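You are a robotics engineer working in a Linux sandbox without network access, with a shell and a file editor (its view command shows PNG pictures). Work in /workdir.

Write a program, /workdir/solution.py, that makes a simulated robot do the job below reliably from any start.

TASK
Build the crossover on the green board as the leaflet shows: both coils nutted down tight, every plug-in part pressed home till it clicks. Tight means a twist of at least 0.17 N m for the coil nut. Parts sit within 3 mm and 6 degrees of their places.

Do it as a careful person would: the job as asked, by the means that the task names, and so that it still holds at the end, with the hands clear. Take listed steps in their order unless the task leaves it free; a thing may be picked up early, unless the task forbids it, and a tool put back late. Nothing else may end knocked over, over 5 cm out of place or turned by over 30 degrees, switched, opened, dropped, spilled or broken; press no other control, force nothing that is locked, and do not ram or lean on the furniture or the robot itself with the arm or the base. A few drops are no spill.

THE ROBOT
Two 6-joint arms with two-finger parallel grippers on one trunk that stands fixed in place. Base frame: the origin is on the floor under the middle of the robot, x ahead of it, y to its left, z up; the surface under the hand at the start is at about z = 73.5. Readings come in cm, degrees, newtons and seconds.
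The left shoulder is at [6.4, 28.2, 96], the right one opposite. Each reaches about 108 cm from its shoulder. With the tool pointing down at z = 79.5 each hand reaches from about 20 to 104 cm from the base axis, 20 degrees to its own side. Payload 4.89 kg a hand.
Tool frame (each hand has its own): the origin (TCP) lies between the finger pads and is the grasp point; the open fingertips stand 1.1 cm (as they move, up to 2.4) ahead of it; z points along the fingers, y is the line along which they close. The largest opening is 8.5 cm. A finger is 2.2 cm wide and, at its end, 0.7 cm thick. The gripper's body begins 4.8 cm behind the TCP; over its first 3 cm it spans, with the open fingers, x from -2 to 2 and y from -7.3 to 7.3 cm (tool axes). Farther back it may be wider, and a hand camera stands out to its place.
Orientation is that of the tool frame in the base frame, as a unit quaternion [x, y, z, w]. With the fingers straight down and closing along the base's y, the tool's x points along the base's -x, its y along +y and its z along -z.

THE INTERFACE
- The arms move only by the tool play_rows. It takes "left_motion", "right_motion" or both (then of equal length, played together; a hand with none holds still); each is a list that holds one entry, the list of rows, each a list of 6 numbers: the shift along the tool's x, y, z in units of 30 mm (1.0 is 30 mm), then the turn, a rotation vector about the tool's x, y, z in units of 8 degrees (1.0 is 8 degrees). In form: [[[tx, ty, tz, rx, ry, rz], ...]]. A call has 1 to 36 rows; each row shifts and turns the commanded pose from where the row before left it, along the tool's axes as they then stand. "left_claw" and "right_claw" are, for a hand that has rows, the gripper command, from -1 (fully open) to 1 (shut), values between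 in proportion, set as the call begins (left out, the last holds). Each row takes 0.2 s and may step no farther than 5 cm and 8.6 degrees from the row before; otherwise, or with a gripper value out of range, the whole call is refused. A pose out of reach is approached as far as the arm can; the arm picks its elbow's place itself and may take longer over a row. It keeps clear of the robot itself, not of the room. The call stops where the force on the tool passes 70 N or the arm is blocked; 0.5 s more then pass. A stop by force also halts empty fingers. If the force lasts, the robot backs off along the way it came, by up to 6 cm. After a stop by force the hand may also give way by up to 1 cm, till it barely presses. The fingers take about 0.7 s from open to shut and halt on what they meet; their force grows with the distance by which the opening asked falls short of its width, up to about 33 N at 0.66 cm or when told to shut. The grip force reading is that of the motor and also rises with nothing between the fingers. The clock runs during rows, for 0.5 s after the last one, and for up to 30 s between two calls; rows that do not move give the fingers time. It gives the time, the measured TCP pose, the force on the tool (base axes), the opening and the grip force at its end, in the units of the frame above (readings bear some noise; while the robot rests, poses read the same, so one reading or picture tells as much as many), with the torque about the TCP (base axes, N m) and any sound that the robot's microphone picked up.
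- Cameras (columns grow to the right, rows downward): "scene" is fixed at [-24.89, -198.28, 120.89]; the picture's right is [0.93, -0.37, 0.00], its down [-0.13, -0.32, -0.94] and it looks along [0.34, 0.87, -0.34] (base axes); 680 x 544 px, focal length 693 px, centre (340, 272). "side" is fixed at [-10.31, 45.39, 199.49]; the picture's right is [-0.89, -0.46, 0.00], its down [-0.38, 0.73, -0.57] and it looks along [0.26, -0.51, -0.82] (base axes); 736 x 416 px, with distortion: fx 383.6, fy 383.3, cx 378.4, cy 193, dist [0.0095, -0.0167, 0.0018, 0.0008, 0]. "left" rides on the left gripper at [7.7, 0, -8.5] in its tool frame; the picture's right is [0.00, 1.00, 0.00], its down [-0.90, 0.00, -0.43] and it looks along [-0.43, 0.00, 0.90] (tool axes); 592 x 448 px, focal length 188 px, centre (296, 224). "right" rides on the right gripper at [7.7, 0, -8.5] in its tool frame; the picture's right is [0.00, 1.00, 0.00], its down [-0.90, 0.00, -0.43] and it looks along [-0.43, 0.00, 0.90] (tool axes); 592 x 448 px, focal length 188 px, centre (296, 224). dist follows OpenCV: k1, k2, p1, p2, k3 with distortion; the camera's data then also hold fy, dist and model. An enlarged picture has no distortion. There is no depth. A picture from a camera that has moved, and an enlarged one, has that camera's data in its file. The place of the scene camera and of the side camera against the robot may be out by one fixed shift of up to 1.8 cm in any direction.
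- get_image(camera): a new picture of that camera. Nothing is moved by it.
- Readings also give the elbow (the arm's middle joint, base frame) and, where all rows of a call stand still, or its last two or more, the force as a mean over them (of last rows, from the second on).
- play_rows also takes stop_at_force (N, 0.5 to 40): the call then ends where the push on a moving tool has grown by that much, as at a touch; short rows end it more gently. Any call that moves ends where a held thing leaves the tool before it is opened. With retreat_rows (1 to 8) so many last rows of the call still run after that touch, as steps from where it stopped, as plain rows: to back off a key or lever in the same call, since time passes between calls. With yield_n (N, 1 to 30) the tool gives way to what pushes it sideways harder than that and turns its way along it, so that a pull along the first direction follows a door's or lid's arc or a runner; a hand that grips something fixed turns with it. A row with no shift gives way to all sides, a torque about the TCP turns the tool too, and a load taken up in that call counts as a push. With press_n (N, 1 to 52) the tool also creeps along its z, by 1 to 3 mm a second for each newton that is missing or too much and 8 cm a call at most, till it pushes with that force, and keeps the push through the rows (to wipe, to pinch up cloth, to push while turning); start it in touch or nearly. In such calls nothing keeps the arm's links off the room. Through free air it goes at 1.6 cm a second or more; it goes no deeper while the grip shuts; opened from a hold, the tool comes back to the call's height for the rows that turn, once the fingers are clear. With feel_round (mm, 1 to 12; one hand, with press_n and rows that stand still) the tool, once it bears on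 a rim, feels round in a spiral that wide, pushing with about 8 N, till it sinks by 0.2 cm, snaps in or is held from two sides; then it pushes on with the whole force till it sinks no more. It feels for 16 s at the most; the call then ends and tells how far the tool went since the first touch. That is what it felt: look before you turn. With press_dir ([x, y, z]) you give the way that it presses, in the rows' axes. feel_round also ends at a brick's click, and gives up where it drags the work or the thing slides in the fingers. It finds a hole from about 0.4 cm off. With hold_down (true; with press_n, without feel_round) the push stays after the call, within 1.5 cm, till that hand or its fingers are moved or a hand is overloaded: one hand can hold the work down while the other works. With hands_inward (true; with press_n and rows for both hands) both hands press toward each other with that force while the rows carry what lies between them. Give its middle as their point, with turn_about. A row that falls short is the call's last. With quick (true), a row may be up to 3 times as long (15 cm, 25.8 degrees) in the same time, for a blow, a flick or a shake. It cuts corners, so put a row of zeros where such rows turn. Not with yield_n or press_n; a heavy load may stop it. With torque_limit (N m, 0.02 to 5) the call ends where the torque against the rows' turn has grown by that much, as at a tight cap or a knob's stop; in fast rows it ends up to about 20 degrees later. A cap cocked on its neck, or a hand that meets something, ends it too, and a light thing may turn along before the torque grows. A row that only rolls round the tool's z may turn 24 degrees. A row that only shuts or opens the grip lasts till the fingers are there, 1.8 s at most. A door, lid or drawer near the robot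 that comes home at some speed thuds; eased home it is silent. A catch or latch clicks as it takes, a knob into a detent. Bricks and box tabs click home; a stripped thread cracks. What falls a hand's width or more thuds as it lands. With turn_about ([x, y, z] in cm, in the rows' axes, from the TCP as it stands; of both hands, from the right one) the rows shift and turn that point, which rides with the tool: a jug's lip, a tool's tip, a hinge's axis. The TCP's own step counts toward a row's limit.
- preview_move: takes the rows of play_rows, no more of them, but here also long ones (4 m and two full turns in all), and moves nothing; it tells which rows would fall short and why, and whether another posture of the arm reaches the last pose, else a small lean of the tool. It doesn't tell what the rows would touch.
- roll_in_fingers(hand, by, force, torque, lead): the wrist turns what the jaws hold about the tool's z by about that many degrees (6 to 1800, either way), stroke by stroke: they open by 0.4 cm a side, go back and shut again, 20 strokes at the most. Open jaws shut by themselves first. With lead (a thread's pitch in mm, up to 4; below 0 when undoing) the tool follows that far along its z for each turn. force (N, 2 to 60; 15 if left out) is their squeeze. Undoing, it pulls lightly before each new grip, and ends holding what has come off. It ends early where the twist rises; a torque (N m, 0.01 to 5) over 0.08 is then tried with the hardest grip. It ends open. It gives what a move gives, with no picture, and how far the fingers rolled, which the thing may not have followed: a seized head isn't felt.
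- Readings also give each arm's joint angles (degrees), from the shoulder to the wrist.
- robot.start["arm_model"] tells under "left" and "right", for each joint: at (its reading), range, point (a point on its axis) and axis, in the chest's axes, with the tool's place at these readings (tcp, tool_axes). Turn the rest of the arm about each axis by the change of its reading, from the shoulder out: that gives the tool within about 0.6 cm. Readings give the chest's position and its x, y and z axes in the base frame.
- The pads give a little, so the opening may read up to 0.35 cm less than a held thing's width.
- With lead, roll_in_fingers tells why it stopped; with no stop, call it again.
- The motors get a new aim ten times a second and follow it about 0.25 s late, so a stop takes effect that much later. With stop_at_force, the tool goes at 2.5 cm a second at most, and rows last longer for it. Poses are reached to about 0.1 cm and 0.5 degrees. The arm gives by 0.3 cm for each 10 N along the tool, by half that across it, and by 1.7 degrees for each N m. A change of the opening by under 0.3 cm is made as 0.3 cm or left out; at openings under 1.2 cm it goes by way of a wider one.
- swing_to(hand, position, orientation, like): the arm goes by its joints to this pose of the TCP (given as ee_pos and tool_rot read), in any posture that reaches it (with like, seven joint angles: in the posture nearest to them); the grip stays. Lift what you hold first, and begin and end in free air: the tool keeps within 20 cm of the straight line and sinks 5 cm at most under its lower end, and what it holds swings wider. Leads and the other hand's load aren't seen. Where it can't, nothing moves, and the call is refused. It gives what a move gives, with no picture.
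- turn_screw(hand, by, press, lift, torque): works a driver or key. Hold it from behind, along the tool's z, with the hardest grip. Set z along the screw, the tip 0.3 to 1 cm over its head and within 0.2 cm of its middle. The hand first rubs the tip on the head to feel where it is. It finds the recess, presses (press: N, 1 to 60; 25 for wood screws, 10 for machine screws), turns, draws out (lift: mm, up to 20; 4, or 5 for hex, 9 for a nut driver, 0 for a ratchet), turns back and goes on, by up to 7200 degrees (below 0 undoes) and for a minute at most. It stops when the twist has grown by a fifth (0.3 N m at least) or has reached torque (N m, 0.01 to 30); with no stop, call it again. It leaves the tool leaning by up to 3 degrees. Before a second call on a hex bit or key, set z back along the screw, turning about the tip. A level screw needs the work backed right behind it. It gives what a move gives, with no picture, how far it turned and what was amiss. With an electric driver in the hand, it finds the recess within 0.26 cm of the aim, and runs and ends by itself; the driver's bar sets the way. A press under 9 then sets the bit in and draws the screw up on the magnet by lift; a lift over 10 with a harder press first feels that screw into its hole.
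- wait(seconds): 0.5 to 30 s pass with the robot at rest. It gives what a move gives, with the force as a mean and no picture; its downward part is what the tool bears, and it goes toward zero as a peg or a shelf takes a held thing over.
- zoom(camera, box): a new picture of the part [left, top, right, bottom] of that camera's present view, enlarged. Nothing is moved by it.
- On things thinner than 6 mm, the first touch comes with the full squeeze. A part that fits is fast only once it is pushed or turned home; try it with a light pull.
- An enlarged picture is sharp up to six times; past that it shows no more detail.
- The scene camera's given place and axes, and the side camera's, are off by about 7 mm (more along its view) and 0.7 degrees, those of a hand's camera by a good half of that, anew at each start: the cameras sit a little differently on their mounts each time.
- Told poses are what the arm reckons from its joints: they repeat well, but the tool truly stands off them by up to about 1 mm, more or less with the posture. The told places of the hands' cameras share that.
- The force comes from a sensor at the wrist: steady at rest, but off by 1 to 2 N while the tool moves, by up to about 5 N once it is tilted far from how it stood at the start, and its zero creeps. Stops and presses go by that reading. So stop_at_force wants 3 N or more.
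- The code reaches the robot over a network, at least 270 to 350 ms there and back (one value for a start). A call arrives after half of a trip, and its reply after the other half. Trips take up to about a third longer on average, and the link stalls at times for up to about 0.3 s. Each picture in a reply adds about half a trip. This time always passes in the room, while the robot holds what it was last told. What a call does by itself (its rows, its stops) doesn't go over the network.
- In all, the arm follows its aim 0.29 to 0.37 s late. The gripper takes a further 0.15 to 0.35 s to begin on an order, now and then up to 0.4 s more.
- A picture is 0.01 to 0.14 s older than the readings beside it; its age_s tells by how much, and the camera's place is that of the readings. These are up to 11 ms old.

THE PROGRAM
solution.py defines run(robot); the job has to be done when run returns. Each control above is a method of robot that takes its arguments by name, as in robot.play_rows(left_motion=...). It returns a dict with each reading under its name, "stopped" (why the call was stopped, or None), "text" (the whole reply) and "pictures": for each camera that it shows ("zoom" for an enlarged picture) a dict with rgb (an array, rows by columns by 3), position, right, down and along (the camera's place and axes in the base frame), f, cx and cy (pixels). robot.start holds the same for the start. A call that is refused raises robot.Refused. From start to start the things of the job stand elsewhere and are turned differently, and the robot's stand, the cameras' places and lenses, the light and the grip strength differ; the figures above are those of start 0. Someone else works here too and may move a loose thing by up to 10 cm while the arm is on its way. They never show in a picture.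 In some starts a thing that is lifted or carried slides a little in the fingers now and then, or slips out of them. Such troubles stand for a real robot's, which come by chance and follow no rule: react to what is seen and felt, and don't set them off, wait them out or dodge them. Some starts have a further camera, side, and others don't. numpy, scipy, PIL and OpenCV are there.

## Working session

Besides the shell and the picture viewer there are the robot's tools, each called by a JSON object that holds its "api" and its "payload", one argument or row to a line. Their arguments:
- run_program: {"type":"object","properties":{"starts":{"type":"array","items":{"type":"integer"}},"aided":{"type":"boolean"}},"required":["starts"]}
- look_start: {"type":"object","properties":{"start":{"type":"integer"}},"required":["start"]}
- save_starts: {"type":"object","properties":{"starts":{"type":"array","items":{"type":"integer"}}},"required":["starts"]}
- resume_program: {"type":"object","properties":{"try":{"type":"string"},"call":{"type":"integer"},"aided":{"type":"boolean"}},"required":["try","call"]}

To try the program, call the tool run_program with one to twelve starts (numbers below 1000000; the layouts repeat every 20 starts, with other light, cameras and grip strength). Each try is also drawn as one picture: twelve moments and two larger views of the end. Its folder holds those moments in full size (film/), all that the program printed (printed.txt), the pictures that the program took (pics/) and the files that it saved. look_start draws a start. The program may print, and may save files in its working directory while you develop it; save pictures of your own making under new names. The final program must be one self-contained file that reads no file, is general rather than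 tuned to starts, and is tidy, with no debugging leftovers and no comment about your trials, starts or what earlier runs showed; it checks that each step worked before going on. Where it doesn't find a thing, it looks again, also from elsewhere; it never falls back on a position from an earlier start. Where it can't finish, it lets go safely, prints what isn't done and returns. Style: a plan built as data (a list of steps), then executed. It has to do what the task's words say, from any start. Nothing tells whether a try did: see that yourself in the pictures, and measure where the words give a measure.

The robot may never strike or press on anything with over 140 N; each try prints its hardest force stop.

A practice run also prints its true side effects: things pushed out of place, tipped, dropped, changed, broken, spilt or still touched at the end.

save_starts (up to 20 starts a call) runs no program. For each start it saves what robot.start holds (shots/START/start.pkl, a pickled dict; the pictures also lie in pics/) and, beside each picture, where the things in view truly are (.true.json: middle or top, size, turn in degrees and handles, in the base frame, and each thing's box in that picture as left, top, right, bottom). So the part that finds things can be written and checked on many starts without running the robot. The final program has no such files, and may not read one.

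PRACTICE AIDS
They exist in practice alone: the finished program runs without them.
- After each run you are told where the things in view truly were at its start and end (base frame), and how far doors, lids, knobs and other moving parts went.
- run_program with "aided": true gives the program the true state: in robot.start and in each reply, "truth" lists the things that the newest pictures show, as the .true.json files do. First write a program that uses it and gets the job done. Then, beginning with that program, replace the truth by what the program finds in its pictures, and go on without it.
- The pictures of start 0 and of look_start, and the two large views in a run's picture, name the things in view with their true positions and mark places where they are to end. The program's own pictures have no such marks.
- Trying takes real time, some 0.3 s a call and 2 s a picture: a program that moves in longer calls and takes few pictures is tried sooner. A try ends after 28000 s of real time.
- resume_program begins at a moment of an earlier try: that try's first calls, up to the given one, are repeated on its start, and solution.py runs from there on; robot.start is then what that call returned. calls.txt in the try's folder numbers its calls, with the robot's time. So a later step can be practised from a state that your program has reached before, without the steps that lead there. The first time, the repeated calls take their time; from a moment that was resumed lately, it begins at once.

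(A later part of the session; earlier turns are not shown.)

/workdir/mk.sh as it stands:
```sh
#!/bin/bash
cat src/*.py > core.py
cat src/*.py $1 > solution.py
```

```bash
cd /workdir && cat src/e_grasp.py src/f_bench.py
```

```text
# ---------------------------------------------------------------- choosing a grasp

FINGER_WIDTH, FINGER_THICKNESS = 2.2, 0.7


@dataclass
class Grasp:
    tool: np.ndarray    # the tool's pose
    width: float        # of the part between the pads
    opening: float      # of the fingers on their way down


def block(frame, middle, size):
    """A box, as (pose, half sizes)."""
    return frame @ pose(middle), np.array(size, float) / 2


def part_blocks(kind, frame):
    if kind.bore:
        across = [0.93 * kind.size[0], 0.39 * kind.size[0], kind.size[2] + kind.collar]
        return [block(frame @ pose(axes=turn("z", angle)), -kind.collar / 2 * UP, across) for angle in (0, 45, 90, 135)]
    pin = (2 * PIN_RADIUS, 2 * PIN_RADIUS, PIN_LENGTH)
    return [block(frame, (0, 0, 0), kind.size)] + [
        block(frame, (end * kind.pitch / 2, 0, -(kind.size[2] + PIN_LENGTH) / 2), pin) for end in (-1, 1)]


def slab_blocks(top, size, skirt):
    """A slab with its skirt and the two tabs by which it is bolted to the table."""
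    foot = top @ pose(-size[2] * UP)
    blocks = [block(foot, (0, 0, size[2] / 2), size),
              block(foot, (0, 0, 0.25), (size[0] + 2 * skirt, size[1] + 2 * skirt, 0.5))]
    for side in (-1, 1):
        tab = side * (size[1] / 2 + skirt + 1.1)
        blocks += [block(foot, (0, tab, 0.15), (2.4, 2.2, 0.3)), block(foot, (0, tab, 0.35), (1.0, 1.0, 0.7))]
    return blocks


def finger_blocks(tool, opening):
    tip = fingertip(opening)
    return [block(tool, (0, side * (opening / 2 + 0.75), tip - 3), (FINGER_WIDTH + 0.2, 1.4, 6.2)) for side in (-1, 1)]


def hand_points(width, opening):
    """Points of the room that the gripper takes while it shuts on that width, in the tool's frame."""
    tip, inner, outer = fingertip(width), width / 2 + 0.05, opening / 2 + FINGER_THICKNESS
    grids = [(np.linspace(-1.1, 1.1, 7), np.linspace(inner, outer, 4), tip - np.array([0, 0.4, 0.8, 1.5, 2.5])),
             (np.linspace(-0.8, 0.8, 5), [outer + 0.7], tip - np.array([1.0, 1.7, 2.5, 3.3])),
             (np.linspace(-1.9, 1.9, 5), np.linspace(inner, outer + 2.5, 4), tip - np.array([4.5, 6.0, 7.5])),
             ([-4.0, 4.0], [0.0, 2.0], [-9.0, -12.0, -15.0]), ([7.0, 9.5], [0.0, 1.5], [-7.0, -10.0])]
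    points = np.concatenate([np.array(list(product(*grid))) for grid in grids])
    return np.concatenate([points, points * [1, -1, 1]])


def room(points, blocks):
    """The least distance from the points to the boxes; below 0 where one lies inside."""
    frames, halves = (np.array(values) for values in zip(*blocks))
    out = abs((points[None] - frames[:, None, :3, 3]) @ frames[:, :3, :3]) - halves[:, None]
    return float(np.min(np.linalg.norm(np.maximum(out, 0), axis=2) + np.minimum(out.max(2), 0)))


def tool_axes(closing, pointing):
    """Axes with these y and z, turned so that the camera is on the robot's side of the hand."""
    closing = closing * (1 if np.cross(closing, pointing)[0] <= 0 else -1)
    return np.column_stack([np.cross(closing, pointing), closing, pointing])


def corners(kind, frame):
    """The outermost points of a part."""
    return np.concatenate([apply(box, np.array(list(product((-1, 1), repeat=3))) * half)
                           for box, half in part_blocks(kind, frame)])


def best_grasp(arm, kind, frame, options, blocks, table):
    """The roomiest grasp among (axes, middle between the pads, width, merit), or None."""
    near = [box for box in blocks if room(frame[None, :3, 3], [box]) < 12] + [block(pose(), (0, 0, table - 50), (500, 500, 100))]
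    best, best_mark = None, -np.inf
    for axes, middle, width, merit in options:
        body = np.array(list(product((-0.5, 0.5), repeat=3))) * kind.size @ frame[:3, :3].T @ axes[:, 2]
        deepest = min(np.ptp(body) + kind.collar - 0.25, 2.4)
        for depth, margin in product(np.arange(deepest, 0.54, -0.15), (0.6, 0.4, 0.25)):
            tool = pose(middle + (body.min() + depth - fingertip(width)) * axes[:, 2], axes)
            mark = merit + 0.6 * min(depth, 1.2) + 0.1 * depth + 0.7 * margin
            if mark + 0.8 <= best_mark or not arm.reaches(tool, 0.3):
                continue
            points = apply(tool, hand_points(width, width + 2 * margin))
            clear = room(points, near[:-1]) if near[:-1] else 1.0
            mark += 2.0 * min(clear, 0.4)
            if clear > 0.12 and room(points, near[-1:]) > 0.17 and mark > best_mark:
                best, best_mark = Grasp(tool, width, width + 2 * margin), mark
    return best


def round_grasps(kind, frame):
    """From above, across an upright coil or nut."""
    if abs(frame[2, 2]) < 0.9:
        return []
    pointing = -frame[:3, 2] * np.sign(frame[2, 2])
    return [(tool_axes(unit(np.cross(pointing, attitude(yaw)[:, 0])), pointing), frame[:3, 3], kind.size[0], -abs(yaw) / 900)
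            for yaw in sorted(range(-90, 91, 15), key=abs)]


def end_grasps(kind, frame):
    """By the ends of a plug-in part that lies on its side, leaving its top free for the other hand."""
    if abs(frame[2, 1]) < 0.82:
        return []
    axes = tool_axes(frame[:3, 0], -frame[:3, 1] * np.sign(frame[2, 1]))
    covers = (1.4, 1.1, 1.8, 0.8, 2.2) if has_room_between(kind) else (1.0, 0.8, 1.15)
    return [(axes, apply(frame, (cover - FINGER_WIDTH / 2 - kind.size[2] / 2) * UP), kind.size[0], -0.3 * abs(cover - covers[0]))
            for cover in covers]


def has_room_between(kind):
    """Whether a finger fits between the two that hold the part by its ends."""
    return kind.size[0] > FINGER_WIDTH + 1.2


def any_grasps(kind, frame):
    """Across any two level sides of the body, or across its top and its pins, just to move the part."""
    options = []
    for axis in range(3):
        closing, middle, width = frame[:3, axis], frame[:3, 3], kind.size[axis]
        if axis == 2 and 0 < kind.pitch < FINGER_WIDTH + 1.0:
            if kind.pitch > FINGER_WIDTH:
                continue
            middle, width = middle - PIN_LENGTH / 2 * closing, width + PIN_LENGTH
        if abs(closing[2]) < 0.45:
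            steepest = max((frame[:3, other] for other in range(3) if other != axis), key=lambda way: abs(way[2]))
            for pointing, merit in ((-steepest * np.sign(steepest[2]), 0.1), (unit(closing[2] * closing - UP), 0.0)):
                axes = tool_axes(closing, pointing)
                options += [(axes, middle + shift * axes[:, 0], width, merit - 0.2 * axis - 0.3 * abs(shift))
                            for shift in ((0,) if axis == 2 or kind.bore else (0, -0.5, 0.5, -1, 1))]
    return options


# ---------------------------------------------------------------- what lies where

SURVEYS = [[(-11, 40, 38), (-11, 16, 38), (-11, -10, 38), (-11, -35, 38)],      # eyes, from the board's middle
           [(-7, 50, 33), (-7, 28, 33), (-7, 4, 33), (-7, -20, 33), (-7, -41, 33)]]
CLOSE_EYES = [(-8, -10, 21), (-7, 0, 21), (-8, 10, 21)]                         # eyes, from the part


@dataclass(eq=False)
class Part:
    kind: Kind
    frame: np.ndarray


class Bench:
    """The two arms, and what is known of the table: the board, the holder and the parts."""

    def __init__(self, robot):
        readings = dict(robot.start)
        self.left, self.right = Arm(robot, "left", readings), Arm(robot, "right", readings)
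        self.arms = (self.left, self.right)
        self.board = None
        self.slabs = []     # (frame of the top, size, width of the skirt)
        self.loose = []
        self.built = []
        self.missed = {}    # by kind: where a part was last, before it left the fingers or was gone

    def other(self, arm):
        return self.right if arm is self.left else self.left

    def only(self, arm):
        """The arm, once the other one is out of its way."""
        self.other(arm).park()
        return arm

    def arm_for(self, point):
        return self.only(self.left if point[1] > self.board[1, 3] + 3 else self.right)

    @property
    def table(self):
        return self.board[2, 3] - BOARD_SIZE[2]

    def ground(self, point):
        """The height of what lies under the point; None away from the kit's end of the table."""
        x, y, _ = point - self.board[:3, 3]
        if not (-23 < x < 17.5 and -49 < y < 57):
            return None
        for top, size, _ in self.slabs:
            if np.all(abs(apply(np.linalg.inv(top), point)[:2]) < np.array(size[:2]) / 2):
                return top[2, 3]
        return self.table

    def seat(self, place, level=0.0):
        """The frame at this level above a place of the board, with x along the part that goes there."""
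        return self.board @ pose([*PLACES[place][1], level], turn("z", 90))

    def blocks(self, without=None):
        """Everything that stands on the table, as boxes."""
        blocks = [box for slab_ in self.slabs for box in slab_blocks(*slab_)]
        blocks += [block(self.seat(place), (0, 0, kind.size[2] / 2 + 0.4), (0.7, 0.7, kind.size[2] + 0.8))
                   for place, (kind, _) in PLACES.items() if kind.bore]
        return blocks + [box for part in self.loose + self.built if part is not without
                         for box in part_blocks(part.kind, part.frame)]

    def find_board(self):
        """Find the board and the holder, and with the board's sockets gauge both hand cameras."""
        for eye in ([48, 8, 114], [40, -10, 118], [52, 22, 118]):
            view = self.only(self.left).look_from(np.array(eye, float), np.array([eye[0] + 10, 0, TABLE_Z]), 200)
            self.board = slab(view, "green", BOARD_SIZE)
            if self.board is not None:
                break
        else:
            raise Failed("the green board was not found")
        self.board = calibrate(self.left, self.board)
        calibrate(self.only(self.right), self.board)
        self.slabs = [(self.board, BOARD_SIZE, 0.6)]
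        views = [self.survey_view(eye) for eye in SURVEYS[0][2:]]
        top = slab(views[-1], "wood", HOLDER.size)
        if top is not None:
            middle = lifted(top, self.table + HOLDER.size[2] / 2 - top[2, 3])
            middle = fit_edges(HOLDER, middle, views, [1, 1, 0.05, 0.005, 0.005, 0.05], (0.8, 0.4, 0.2, 0.12))[0]
            self.slabs.append((lifted(middle, HOLDER.size[2] / 2), HOLDER.size, 0.0))

    def survey_view(self, eye):
        strip = self.board[:3, 3] + [(x, eye[1], -BOARD_SIZE[2]) for x in (-25, 19)]
        eye = self.board[:3, 3] + eye
        return self.arm_for(eye).look_from(eye, strip, 45)

    def is_known(self, kind, point):
        return any(part.kind is kind and np.linalg.norm((part.frame[:3, 3] - point)[:2]) < 1.2
                   for part in self.loose + self.built)

    def examine(self, arm, kind, near):
        """Look closely for a part of this kind near the point, and note it if it is there."""
        ground = self.ground(near)
        if ground is None:
            return False
        point = np.array([*near[:2], ground + min(kind.size) / 2])
        views = [arm.look_from(point + eye, point, 13, pitch=-12) for eye in CLOSE_EYES]
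        perched = any(np.linalg.norm(part.frame[:3, 3] - point) < 6 for part in self.built)
        for rise in (0.0, 1.4, 2.8) if perched else (0.0,):
            frame, mark = locate(kind, views, point, ground + rise)
            if mark > 0.58 and not self.is_known(kind, frame[:3, 3]):
                self.loose.append(Part(kind, frame))
                return True
        return False

    def search(self, wanted, first=None):
        """Look the table over, and once more from elsewhere, till parts of these kinds are found."""
        wanted = list(wanted)
        rounds = [(eyes if wanted[0].bore else eyes[::-1], least) for eyes, least in zip(SURVEYS, (0.42, 0.3))]
        if first is not None:
            x, y, _ = first - self.board[:3, 3]
            rounds.insert(0, ([(np.clip(x - 5, -14, -6), y, 33)], 0.42))
        for eye, least in [(eye, least) for eyes, least in rounds for eye in eyes]:
            view = self.survey_view(eye)

            def allowed(point):
                return abs(point[1] - view.eye[1]) < 17 and self.ground(point) is not None

            leads = [(kind, *locate(kind, [view], point, self.ground(point), 1.0))
                     for kind in dict.fromkeys(wanted) for point in blobs(kind, view, allowed)]
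            for kind, frame, mark in sorted(leads, key=lambda lead: -lead[2]):
                if (mark > least and kind in wanted and not self.is_known(kind, frame[:3, 3])
                        and self.examine(self.arm_for(view.eye), kind, frame[:3, 3])):
                    wanted.remove(kind)
            if not wanted:
                return

    def find(self, kind):
        """A loose part of this kind."""
        if kind in self.missed or not any(part.kind is kind for part in self.loose):
            self.search([kind], self.missed.pop(kind, None))
        parts = [part for part in self.loose if part.kind is kind]
        if not parts:
            raise Failed(f"no {kind.name} was found")
        return parts[-1]

    def free_spots(self, near):
        """Bare places on the table in front of the board, the roomy and near ones first."""
        spots = [self.board[:3, 3] + [x, y, -BOARD_SIZE[2]] for x in (-16, -14) for y in range(-38, 31, 2)]
        blocks = self.blocks()
        return sorted(spots, key=lambda spot: 0.02 * np.linalg.norm(spot - near) - min(room(spot[None] + UP * 0.4, blocks), 6.0))
```

```bash
cd /workdir && cat src/g_hands.py src/h_steps.py; cat show.sh; ls runs
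```

```text
# ---------------------------------------------------------------- handling a part

def squared(frame):
    """The frame of a part in the tool's, once the pads have centred it and turned a side their way."""
    axis = np.argmax(abs(frame[1, :3]))
    side = frame[:3, axis] * np.sign(frame[1, axis])
    axes = Rotation.from_rotvec(np.cross(side, [0, 1, 0])).as_matrix() @ frame[:3, :3]
    return pose(frame[:3, 3] * [1, axis == 2, 1], axes)


def check_hold(arm, width):
    if not width - 0.4 < arm.opening < width + 0.2:
        raise Failed(f"the {arm.side} fingers stand at {arm.opening:.1f} cm, not at {width:.1f} cm")


def sight_in_hand(arm):
    return arm.look(apply(arm.pose, arm.held.frame[:3, 3]), 9)


def fit_in_hand(arm, views):
    """The frame, in the tool's, of the part in the fingers, where it may have slid and turned."""
    kind, tool = arm.held.kind, arm.pose
    closing = abs(arm.held.frame[1, :3])
    leeway = np.r_[0.3 - 0.27 * closing, 0.01 + 0.08 * closing]
    frame, rim, _ = fit_edges(kind, tool @ arm.held.frame, views, leeway, screens=finger_blocks(tool, arm.opening))
    return np.linalg.inv(tool) @ frame, rim


def sits_as_before(arm, view):
    """Whether the hand's own camera shows the part where it is thought to be in the fingers."""
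    frame, rim = fit_in_hand(arm, [view])
    shift = frame[:3, 3] - arm.held.frame[:3, 3]
    aside = np.cross(shift, unit(frame[:3, 3] - CAMERA_PLACE))
    return rim > 0.6 and np.linalg.norm(aside) < 0.15 and np.linalg.norm(difference(arm.held.frame, frame)[3:]) < 0.09


def gauge(arm, views):
    frame, rim = fit_in_hand(arm, views)
    if rim < 0.45:
        raise Failed(f"the {arm.held.kind.name} was not made out in the fingers")
    arm.held.frame = frame


def pick(bench, arm, part, grasp, gently=False):
    """Take a part off the table and lift it."""
    kind = part.kind
    bench.only(arm).travel(grasp.tool @ pose(-4.5 * UP), grasp.opening, within=0.3)
    view = arm.look(part.frame[:3, 3], 10)
    frame, rim, _ = fit_edges(kind, part.frame, [view], [0.15] * 3 + [0.02] * 3, screens=finger_blocks(arm.pose, arm.opening))
    bench.loose.remove(part)
    bench.missed[kind] = part.frame[:3, 3]
    shift = pose((frame[:3, 3] - part.frame[:3, 3]) * [1, 1, 0])
    if rim < 0.45 or np.linalg.norm(shift[:3, 3]) > 0.3:
        raise Failed(f"the {kind.name} is no longer where it was seen")
    target = shift @ grasp.tool
    arm.go(target @ pose(-2.8 * UP), within=0.12)
    if not arm.move(target, stride=0.5, guard=4) and np.linalg.norm(difference(arm.pose, target)[:3]) > 0.25:
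        raise Failed(f"the fingers met something on their way to the {kind.name}")
    arm.grip(grasp.width - 0.35 if gently else 0)
    check_hold(arm, grasp.width)
    arm.held = Part(kind, squared(np.linalg.inv(arm.pose) @ shift @ part.frame))
    del bench.missed[kind]
    arm.go(arm.pose @ pose(-2.5 * UP), stride=1.0)
    arm.rise()
    check_hold(arm, grasp.width)


def let_go(arm, margin=0.5):
    """Open a little and draw back along the fingers."""
    arm.grip(arm.opening + 2 * margin)
    arm.held = None
    arm.go(arm.pose @ pose(-4.0 * UP), stride=1.5)


def put_down(bench, arm):
    """Lay the part in the fingers on a free spot of the table, on a flat side if the hand can lean so."""
    kind, held = arm.held.kind, arm.held.frame
    flat = held[:3, 2 if kind.bore else 1]
    ways = [turn("z", yaw) @ turn("y", lean) @ DOWN for lean in range(-20, 56, 5) for yaw in (0, 90 * arm.outward)]
    ways.sort(key=lambda axes: -round(abs((axes @ flat)[2]), 2))
    hand = hand_points(arm.opening, arm.opening + 1.2)
    points = np.concatenate([hand, corners(kind, held)])
    blocks = bench.blocks()
    for axes, spot in product(ways, bench.free_spots(arm.pose[:3, 3])[:12]):
        lowest = min((corners(kind, held) @ axes[2]).min(), (hand @ axes[2]).min() - 0.1)
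        target = pose([*(spot - axes @ held[:3, 3])[:2], spot[2] - lowest], axes)
        if arm.reaches(target, 2.0) and room(apply(target, points), blocks) > 1.0:
            break
    else:
        raise Failed(f"there is no free spot for the {kind.name}")
    bench.only(arm).travel(lifted(target, 1.5))
    arm.move(lifted(target, -0.1), stride=0.3, guard=4)
    bench.missed[kind] = apply(arm.pose, held[:3, 3])
    let_go(arm, 0.6)


def fetch(bench, arm, kind):
    """Get a part of this kind into the hand; one that lies awkwardly is first laid on a free spot."""
    for _ in range(4):
        part = bench.find(kind)
        blocks = bench.blocks(without=part)
        options = (round_grasps if kind.bore else end_grasps)(kind, part.frame)
        grasp = best_grasp(arm, kind, part.frame, options, blocks, bench.table)
        if grasp:
            return pick(bench, arm, part, grasp)
        for mover in (arm, bench.other(arm)):
            grasp = best_grasp(mover, kind, part.frame, any_grasps(kind, part.frame), blocks, bench.table)
            if grasp:
                pick(bench, mover, part, grasp, gently=True)
                put_down(bench, mover)
                break
        else:
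            raise Failed(f"there is no room to take hold of the {kind.name}")
    raise Failed(f"the {kind.name} does not come to lie so that it can be taken")


def taking_pose(giver):
    """Where the other tool takes the part by its faces, and how deep its fingers then reach."""
    kind, part = giver.held.kind, giver.pose @ giver.held.frame
    width, height = kind.size[1:]
    free = height / 2 - np.linalg.inv(giver.held.frame)[2, 3] - FINGER_WIDTH / 2
    depth = min(height - 0.6, 1.5) if has_room_between(kind) else min(free - 0.2, 1.5)
    return pose(apply(part, (height / 2 - depth + fingertip(width)) * UP), tool_axes(part[:3, 1], -part[:3, 2])), depth


def hand_over(bench):
    """The left hand takes the plug-in part by its faces from the right one, which holds its ends."""
    giver, taker = bench.right, bench.left
    kind = giver.held.kind
    spot = np.array([bench.board[0, 3] - 10, bench.board[1, 3] - 8, bench.table + 11])
    tools = [pose(spot, turn("x", -45) @ turn("z", way)) @ np.linalg.inv(giver.held.frame) for way in (0, 180)]
    bench.only(giver).travel(max(tools, key=lambda tool: tool[1, 2]), within=0.3)
    taker.travel(taking_pose(giver)[0] @ pose(-5.0 * UP), kind.size[1] + 3.0, within=0.3)
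    gauge(giver, [sight_in_hand(giver), taker.look(apply(giver.pose, giver.held.frame[:3, 3]), 10)])
    target, depth = taking_pose(giver)
    if depth < 0.6:
        raise Failed(f"too little of the {kind.name} stands out of the right fingers")
    taker.go(target @ pose(-(depth + 0.8) * UP), opening=kind.size[1] + 1.2, within=0.1)
    if not taker.move(target, stride=0.4, guard=4) and np.linalg.norm(difference(taker.pose, target)[:3]) > 0.3:
        raise Failed(f"the left fingers met something on their way to the {kind.name}")
    taker.grip(0)
    check_hold(taker, kind.size[1])
    taker.held = Part(kind, squared(np.linalg.inv(taker.pose) @ giver.pose @ giver.held.frame))
    let_go(giver)
    giver.go(giver.pose @ pose(-5.0 * UP))
    check_hold(taker, kind.size[1])


def recover(bench):
    """After a failed try: note a part that has left the fingers, and draw the hands back."""
    for arm in bench.arms:
        if arm.held:
            arm.grip(0)
            if arm.opening < 0.6:
                bench.missed[arm.held.kind] = arm.pose[:3, 3]
                arm.held = None
        elif arm.reading("grasp_force") > 5:
            arm.grip(min(arm.opening + 1.0, MAX_OPENING))
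    for arm in sorted(bench.arms, key=lambda arm: arm.held is not None):
        if arm.pose[2, 3] < TRAVEL_Z + 5:
            arm.move(arm.within_reach(arm.pose @ pose(-4.0 * UP)), stride=1.0)


# ---------------------------------------------------------------- the steps

NUT_TORQUE = 0.26       # N m; the job asks for 0.17 at least
THREAD_PITCH = 1.0      # mm
STUD_SPARE = 0.76       # how far a stud stands out of its coil
PLUG_FORCES = (24, 32)  # N
TRIES = 8


@dataclass(frozen=True)
class Step:
    """One part and its place.  put brings it there and tells whether it is fast; else fasten makes it so."""
    kind: Kind
    place: str
    put: Callable
    fasten: Callable = None

    def seat(self, bench):
        """The part's frame when it is home."""
        under = PLACES[self.place][0].size[2] if self.kind is NUT else 0.0
        return bench.seat(self.place, under + self.kind.collar + self.kind.size[2] / 2)

    def tool(self, bench, opening, depth):
        """The left tool's pose with the fingertips that far below the top of the part when it is home."""
        seat = self.seat(bench)
        yaw = 0.0 if self.kind.bore else heading(seat[:3, 0]) % 180 - 180
        return pose(seat[:3, 3] + (self.kind.size[2] / 2 - depth + fingertip(opening)) * UP, attitude(yaw))


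def seated_tool(bench, step):
    """The left tool's pose that puts the part, as it sits in the fingers, into its seat."""
    held, seat, axes = bench.left.held.frame, step.seat(bench), step.tool(bench, 0, 0)[:3, :3]
    if step.kind.bore:
        bore = axes @ held[:3, 2]
        axes = Rotation.from_rotvec(np.cross(bore * np.sign(bore[2]), UP)).as_matrix() @ axes
        return pose(seat[:3, 3] - axes @ held[:3, 3], axes)
    tools = [seat @ pose(axes=turn("z", way)) @ np.linalg.inv(held) for way in (0, 180)]
    return max(tools, key=lambda tool: tool[:3, 0] @ axes[:, 0])


def lower_in(bench, step, travel, again):
    """Carry the part in the left hand over its place and lower it till it touches.

    It has that far to travel from where it first meets its stud or sockets.  Returns how far is left.
    """
    arm = bench.only(bench.left)
    arm.travel(lifted(seated_tool(bench, step), travel + 1.5), within=0.3)
    view = sight_in_hand(arm)
    if again or not sits_as_before(arm, view):
        part = apply(arm.pose, arm.held.frame[:3, 3])
        gauge(arm, [view, bench.right.look_from(part + [-17, -20, 18], part, 12, yaw=50, pitch=-25)])
        bench.right.park()
    target = seated_tool(bench, step)
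    arm.go(lifted(target, travel + 0.4), stride=0.5, within=0.08)
    arm.move(lifted(target, -0.2), stride=0.25 if travel > 2 else 0.15, guard=4.5)
    return arm.pose[2, 3] - target[2, 3]


def stands_proud(bench, step):
    """How far the part stands above its seat, as the left camera sees it; None if it is not at its place."""
    arm, kind, seat = bench.only(bench.left), step.kind, step.seat(bench)
    if np.linalg.norm(arm.pose[:3, 3] - seat[:3, 3]) > 8:
        arm.travel(step.tool(bench, 4.0, -4.0), kind.size[1] + 1.2)
    views = [arm.look(seat[:3, 3], 9)]
    frame, rim, _ = max((fit_edges(kind, lifted(seat, rise), views, [0.06, 0.06, 0.4, 0.02, 0.03, 0.01],
                                   screens=finger_blocks(arm.pose, arm.opening), pins=bool(kind.bore))
                         for rise in (0.0, 0.45, 0.9)), key=lambda fit: fit[1])
    there = rim > 0.45 and colour_share(kind, frame, views) > 0.4
    return frame[2, 3] - seat[2, 3] if there else None


def set_coil(bench, step):
    arm = bench.left
    again = arm.held is not None
    if not again:
        fetch(bench, arm, step.kind)
    if lower_in(bench, step, step.kind.size[2] + STUD_SPARE, again) > 0.5:
        raise Failed("it did not go onto its stud")
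    let_go(arm)
    return True


def start_nut(bench, step):
    arm = bench.left
    again = arm.held is not None
    if not again:
        fetch(bench, arm, NUT)
    if lower_in(bench, step, STUD_SPARE, again) > STUD_SPARE + 0.3:
        raise Failed("it did not go onto its stud")
    arm.grip(NUT.size[0] + 1.0)
    arm.held = None
    return False


def tighten_nut(bench, step):
    """Run the nut down its stud, two turns at a time, till it bears on the coil with the full twist."""
    arm, tight = bench.left, False
    for _ in range(7):
        proud = stands_proud(bench, step)
        if proud is None:
            raise Failed("it is not on its stud")
        if tight and proud < 0.3:
            return arm.go(lifted(arm.pose, 4.0), stride=1.5)
        grip = step.tool(bench, NUT.size[0], 0.95 - np.clip(proud, 0.0, 0.7))
        arm.go(grip, stride=1.0, opening=NUT.size[0] + 1.0, within=0.08)
        way = -0.5 if tight else 1.0     # a nut that binds early is backed off to find its thread
        reply = arm.call(arm.robot.roll_in_fingers, hand=arm.side, by=720 * way, force=20, torque=NUT_TORQUE,
                         lead=THREAD_PITCH * np.sign(way))
        tight = way > 0 and "torque asked for" in (reply["stopped"] or "")
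        if arm.opening < NUT.size[0] + 0.5:
            arm.grip(NUT.size[0] + 1.0)
    raise Failed("it does not come tight")


def clicks(reply):
    return any(sound in reply["text"] for sound in ("snap", "click"))


def plug_in(bench, step):
    arm = bench.left
    again = arm.held is not None
    if not again:
        if not bench.right.held:
            fetch(bench, bench.right, step.kind)
        hand_over(bench)
    left_to_go = lower_in(bench, step, PIN_LENGTH, again)
    touch = arm.pose[2, 3]
    home = clicks(arm.readings)
    if left_to_go > 0.7:
        home = clicks(arm.play([STILL] * 8, press_n=PLUG_FORCES[0], feel_round=4))
        if not home and left_to_go - (touch - arm.pose[2, 3]) > 0.6:
            raise Failed("its pins did not find their sockets")
    home = home or any(clicks(arm.play([STILL] * 8, press_n=force)) for force in PLUG_FORCES)
    let_go(arm)
    return home


def press_home(bench, step):
    """Press on the top of a part that stands in its sockets, with the shut fingers."""
    arm = bench.only(bench.left)
    if stands_proud(bench, step) is None:
        raise Failed("it is not in its sockets")
    top = step.tool(bench, 0, 0)
    arm.go(lifted(top, PIN_LENGTH + 1.0), opening=0, within=0.1)
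    arm.move(lifted(top, -0.1), stride=0.2, guard=4)
    arm.play([STILL] * 8, press_n=PLUG_FORCES[-1])
    arm.go(lifted(top, 3.0), stride=1.5)
    arm.grip(step.kind.size[1] + 1.2)


PLAN = [
    Step(LARGE_COIL, "L1", set_coil),
    Step(SMALL_COIL, "L2", set_coil),
    Step(NUT, "L1", start_nut, tighten_nut),
    Step(NUT, "L2", start_nut, tighten_nut),
    Step(RESISTOR, "R1", plug_in, press_home),
    Step(RESISTOR, "R2", plug_in, press_home),
    Step(SMALL_CAPACITOR, "C3", plug_in, press_home),
    Step(MEDIUM_CAPACITOR, "C2", plug_in, press_home),
    Step(LARGE_CAPACITOR, "C1", plug_in, press_home),
    Step(LINK, "J1", plug_in, press_home),
    Step(LINK, "J2", plug_in, press_home),
]


def try_step(bench, step, attempt):
    if attempt % 3 == 2:
        lay_down_all(bench)
    there = attempt > 0 and not any(arm.held for arm in bench.arms) and stands_proud(bench, step) is not None
    if (there or not step.put(bench, step)) and step.fasten:
        step.fasten(bench, step)
    proud = stands_proud(bench, step)
    if proud is None or proud > 0.3:
        raise Failed("it is not seen in its seat")
    bench.built.append(Part(step.kind, step.seat(bench)))
    bench.missed.pop(step.kind, None)


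def carry_out(bench, step):
    for attempt in range(TRIES):
        try:
            return try_step(bench, step, attempt)
        except Failed as trouble:
            print(f"The {step.kind.name} for {step.place}: {trouble}.")
            recover(bench)
    raise Failed(f"{TRIES} tries at one step failed")


def lay_down_all(bench):
    for arm in bench.arms:
        if arm.held:
            put_down(bench, arm)


def run(robot):
    bench = Bench(robot)
    steps = list(PLAN)
    try:
        bench.find_board()
        bench.search([step.kind for step in reversed(steps)])
        while steps:
            carry_out(bench, steps[0])
            steps.pop(0)
    except Failed as trouble:
        print(f"Giving up: {trouble}.")
    for action in (lambda: lay_down_all(bench), bench.right.park, bench.left.park):
        try:
            action()
        except Failed as trouble:
            print(f"While clearing the hands: {trouble}.")
    print("Not done: " + ", ".join(f"{step.kind.name} on {step.place}" for step in steps) if steps else "All done.")
#!/bin/bash
grep -v '^\.\.\.' runs/$1/printed.txt | sed "s/play_rows //; s/{'stop_at_force': \([0-9]*\)}/g\1/; s/\['stopped in row \([0-9]*\) .*force on the tool changed.*/touch/; s/capacitor/cap/g; s/  */ /g" | cut -c1-${2:-200}
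002_start0
003_start0
004_start0
005_start0
006_start0
007_start0
007_start1
008_start10
008_start13
008_start15
008_start16
008_start18
008_start2
008_start3
008_start4
008_start6
008_start7
008_start8
008_start9
009_start0
010_start2
011_start3
```

```bash
cd /workdir && ./mk.sh spy.py && python -c "import solution"
```

```text
(no output)
```

{"api": "run_program", "payload": {
  "starts": [3],
  "aided": true
}}

```text
start 3: the program ran to its end; ended at 673 s after 270 calls; force stops 0; side effects: none; picture: runs/012_start3/film.png
truly, at the start (base frame, cm): large copper coil middle [50.2, 19.4, 74.9], turned -73.0 degrees; small copper coil middle [52.6, 36.8, 74.5], turned 82.0 degrees; large capacitor middle [45.2, -8.8, 74.7], turned 31.0 degrees; medium capacitor middle [60.3, -16.1, 75.5], turned -164.0 degrees; small capacitor middle [45.9, -33.8, 74.2], turned -36.0 degrees; power resistor middle [45.6, -18.4, 74.1], turned 75.0 degrees; power resistor middle [72.3, -33.4, 74.1], turned -115.0 degrees; link plug middle [73.2, -9.2, 74.1], turned -5.0 degrees; link plug middle [51.1, -19.0, 74.1], turned 7.0 degrees; coil nut middle [69.8, 32.6, 74.1], turned -82.0 degrees; coil nut middle [51.4, 10.3, 74.1], turned -85.0 degrees; diffuser chart middle [91.1, 23.0, 86.8], turned 90.0 degrees
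truly, at the end (base frame, cm): large copper coil middle [65.7, 11.3, 76.5], turned -73.0 degrees; small copper coil middle [65.9, -8.0, 76.1], turned 82.0 degrees; large capacitor middle [45.2, -8.8, 74.7], turned 31.0 degrees; medium capacitor middle [60.3, -16.1, 75.5], turned -164.0 degrees; small capacitor middle [45.9, -33.8, 74.2], turned -36.0 degrees; power resistor middle [45.6, -18.4, 74.1], turned 75.0 degrees; power resistor middle [72.3, -33.4, 74.1], turned -115.0 degrees; link plug middle [73.2, -9.2, 74.1], turned -5.0 degrees; link plug middle [51.1, -19.0, 74.1], turned 7.0 degrees; coil nut middle [65.7, 11.3, 78.5], turned -114.0 degrees; coil nut middle [65.9, -8.0, 78.1], turned -83.0 degrees; leaflet middle [87.3, -21.3, 86.8], turned -93.0 degrees; diffuser chart middle [91.1, 23.0, 86.8], turned 90.0 degrees
l nut L2 try 7 t=663.4 cpu=52 real=871
   #263 play_rows left {'left_claw': 0.14588235294117646} [64.58, -10.12, 91.9] F [0.4, 0.0, 0.3] w 3.48 ['left hand out of reach, approached as far as the arm can: row 1 (row 1: joint 6 at its end (1 is at the shoulder); short by 0.3 cm and 8.0 degrees)']
   #264 play_rows left {'left_claw': 0.14588235294117646} [64.57, -10.15, 91.9] F [0.0, 0.1, 0.3] w 3.48 ['left hand out of reach, approached as far as the arm can: row 1 (row 1: joint 6 at its end (1 is at the shoulder); short by 0.3 cm and 8.0 degrees)']
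   #265 play_rows left {'left_claw': 0.14588235294117646} [64.53, -10.26, 91.82] F [0.1, 0.1, 0.2] w 3.48 ['left hand out of reach, approached as far as the arm can: row 1 (row 1: joint 6 at its end (1 is at the shoulder); short by 0.3 cm and 7.0 degrees)']
   #266 play_rows left {'left_claw': 0.14588235294117646} [64.54, -10.25, 91.83] F [-0.1, -0.1, 0.3] w 3.48 ['left hand out of reach, approached as far as the arm can: row 1 (row 1: joint 6 at its end (1 is at the shoulder); short by 0.3 cm and 7.0 degrees)']
  #266 stands_proud FAILED: the left arm does not reach [65.9 -8.  86.5]
  #266 try_step FAILED: the left arm does not reach [65.9 -8.  86.5]
The coil nut for L2: the left arm does not reach [65.9 -8.  86.5].
Giving up: 8 tries at one step failed.
   #267 play_rows left {} [64.36, -10.12, 91.95] F [0.6, -0.6, 0.3] w 3.48 ['left hand out of reach, approached as far as the arm can: row 1 (row 1: joint 6 at its end (1 is at the shoulder); short by 3.0 cm and 8.0 degrees)']
   #268 play_rows left {} [64.2, -9.98, 91.92] F [0.0, 0.0, 0.0] w 3.48 ['left hand out of reach, approached as far as the arm can: row 1 (row 1: joint 6 at its end (1 is at the shoulder); short by 3.0 cm and 8.0 degrees)']
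   #269 play_rows left {} [64.07, -9.83, 91.88] F [0.1, -0.3, 0.2] w 3.48 ['left hand out of reach, approached as far as the arm can: row 1 (row 1: joint 6 at its end (1 is at the shoulder); short by 3.0 cm and 8.0 degrees)']
   #270 play_rows left {} [63.92, -9.76, 91.99] F [0.1, -0.3, 0.2] w 3.48 ['left hand out of reach, approached as far as the arm can: row 1 (row 1: joint 6 at its end (1 is at the shoulder); short by 3.0 cm and 8.0 degrees)']
While clearing the hands: the left arm does not reach [45.  50.  98.5].
Not done: coil nut on L2, resistor on R1, resistor on R2, small capacitor on C3, medium capacitor on C2, large capacitor on C1, link plug on J1, link plug on J2
calls 270 pics 84 real 881 10:27:53 10:42:34
```

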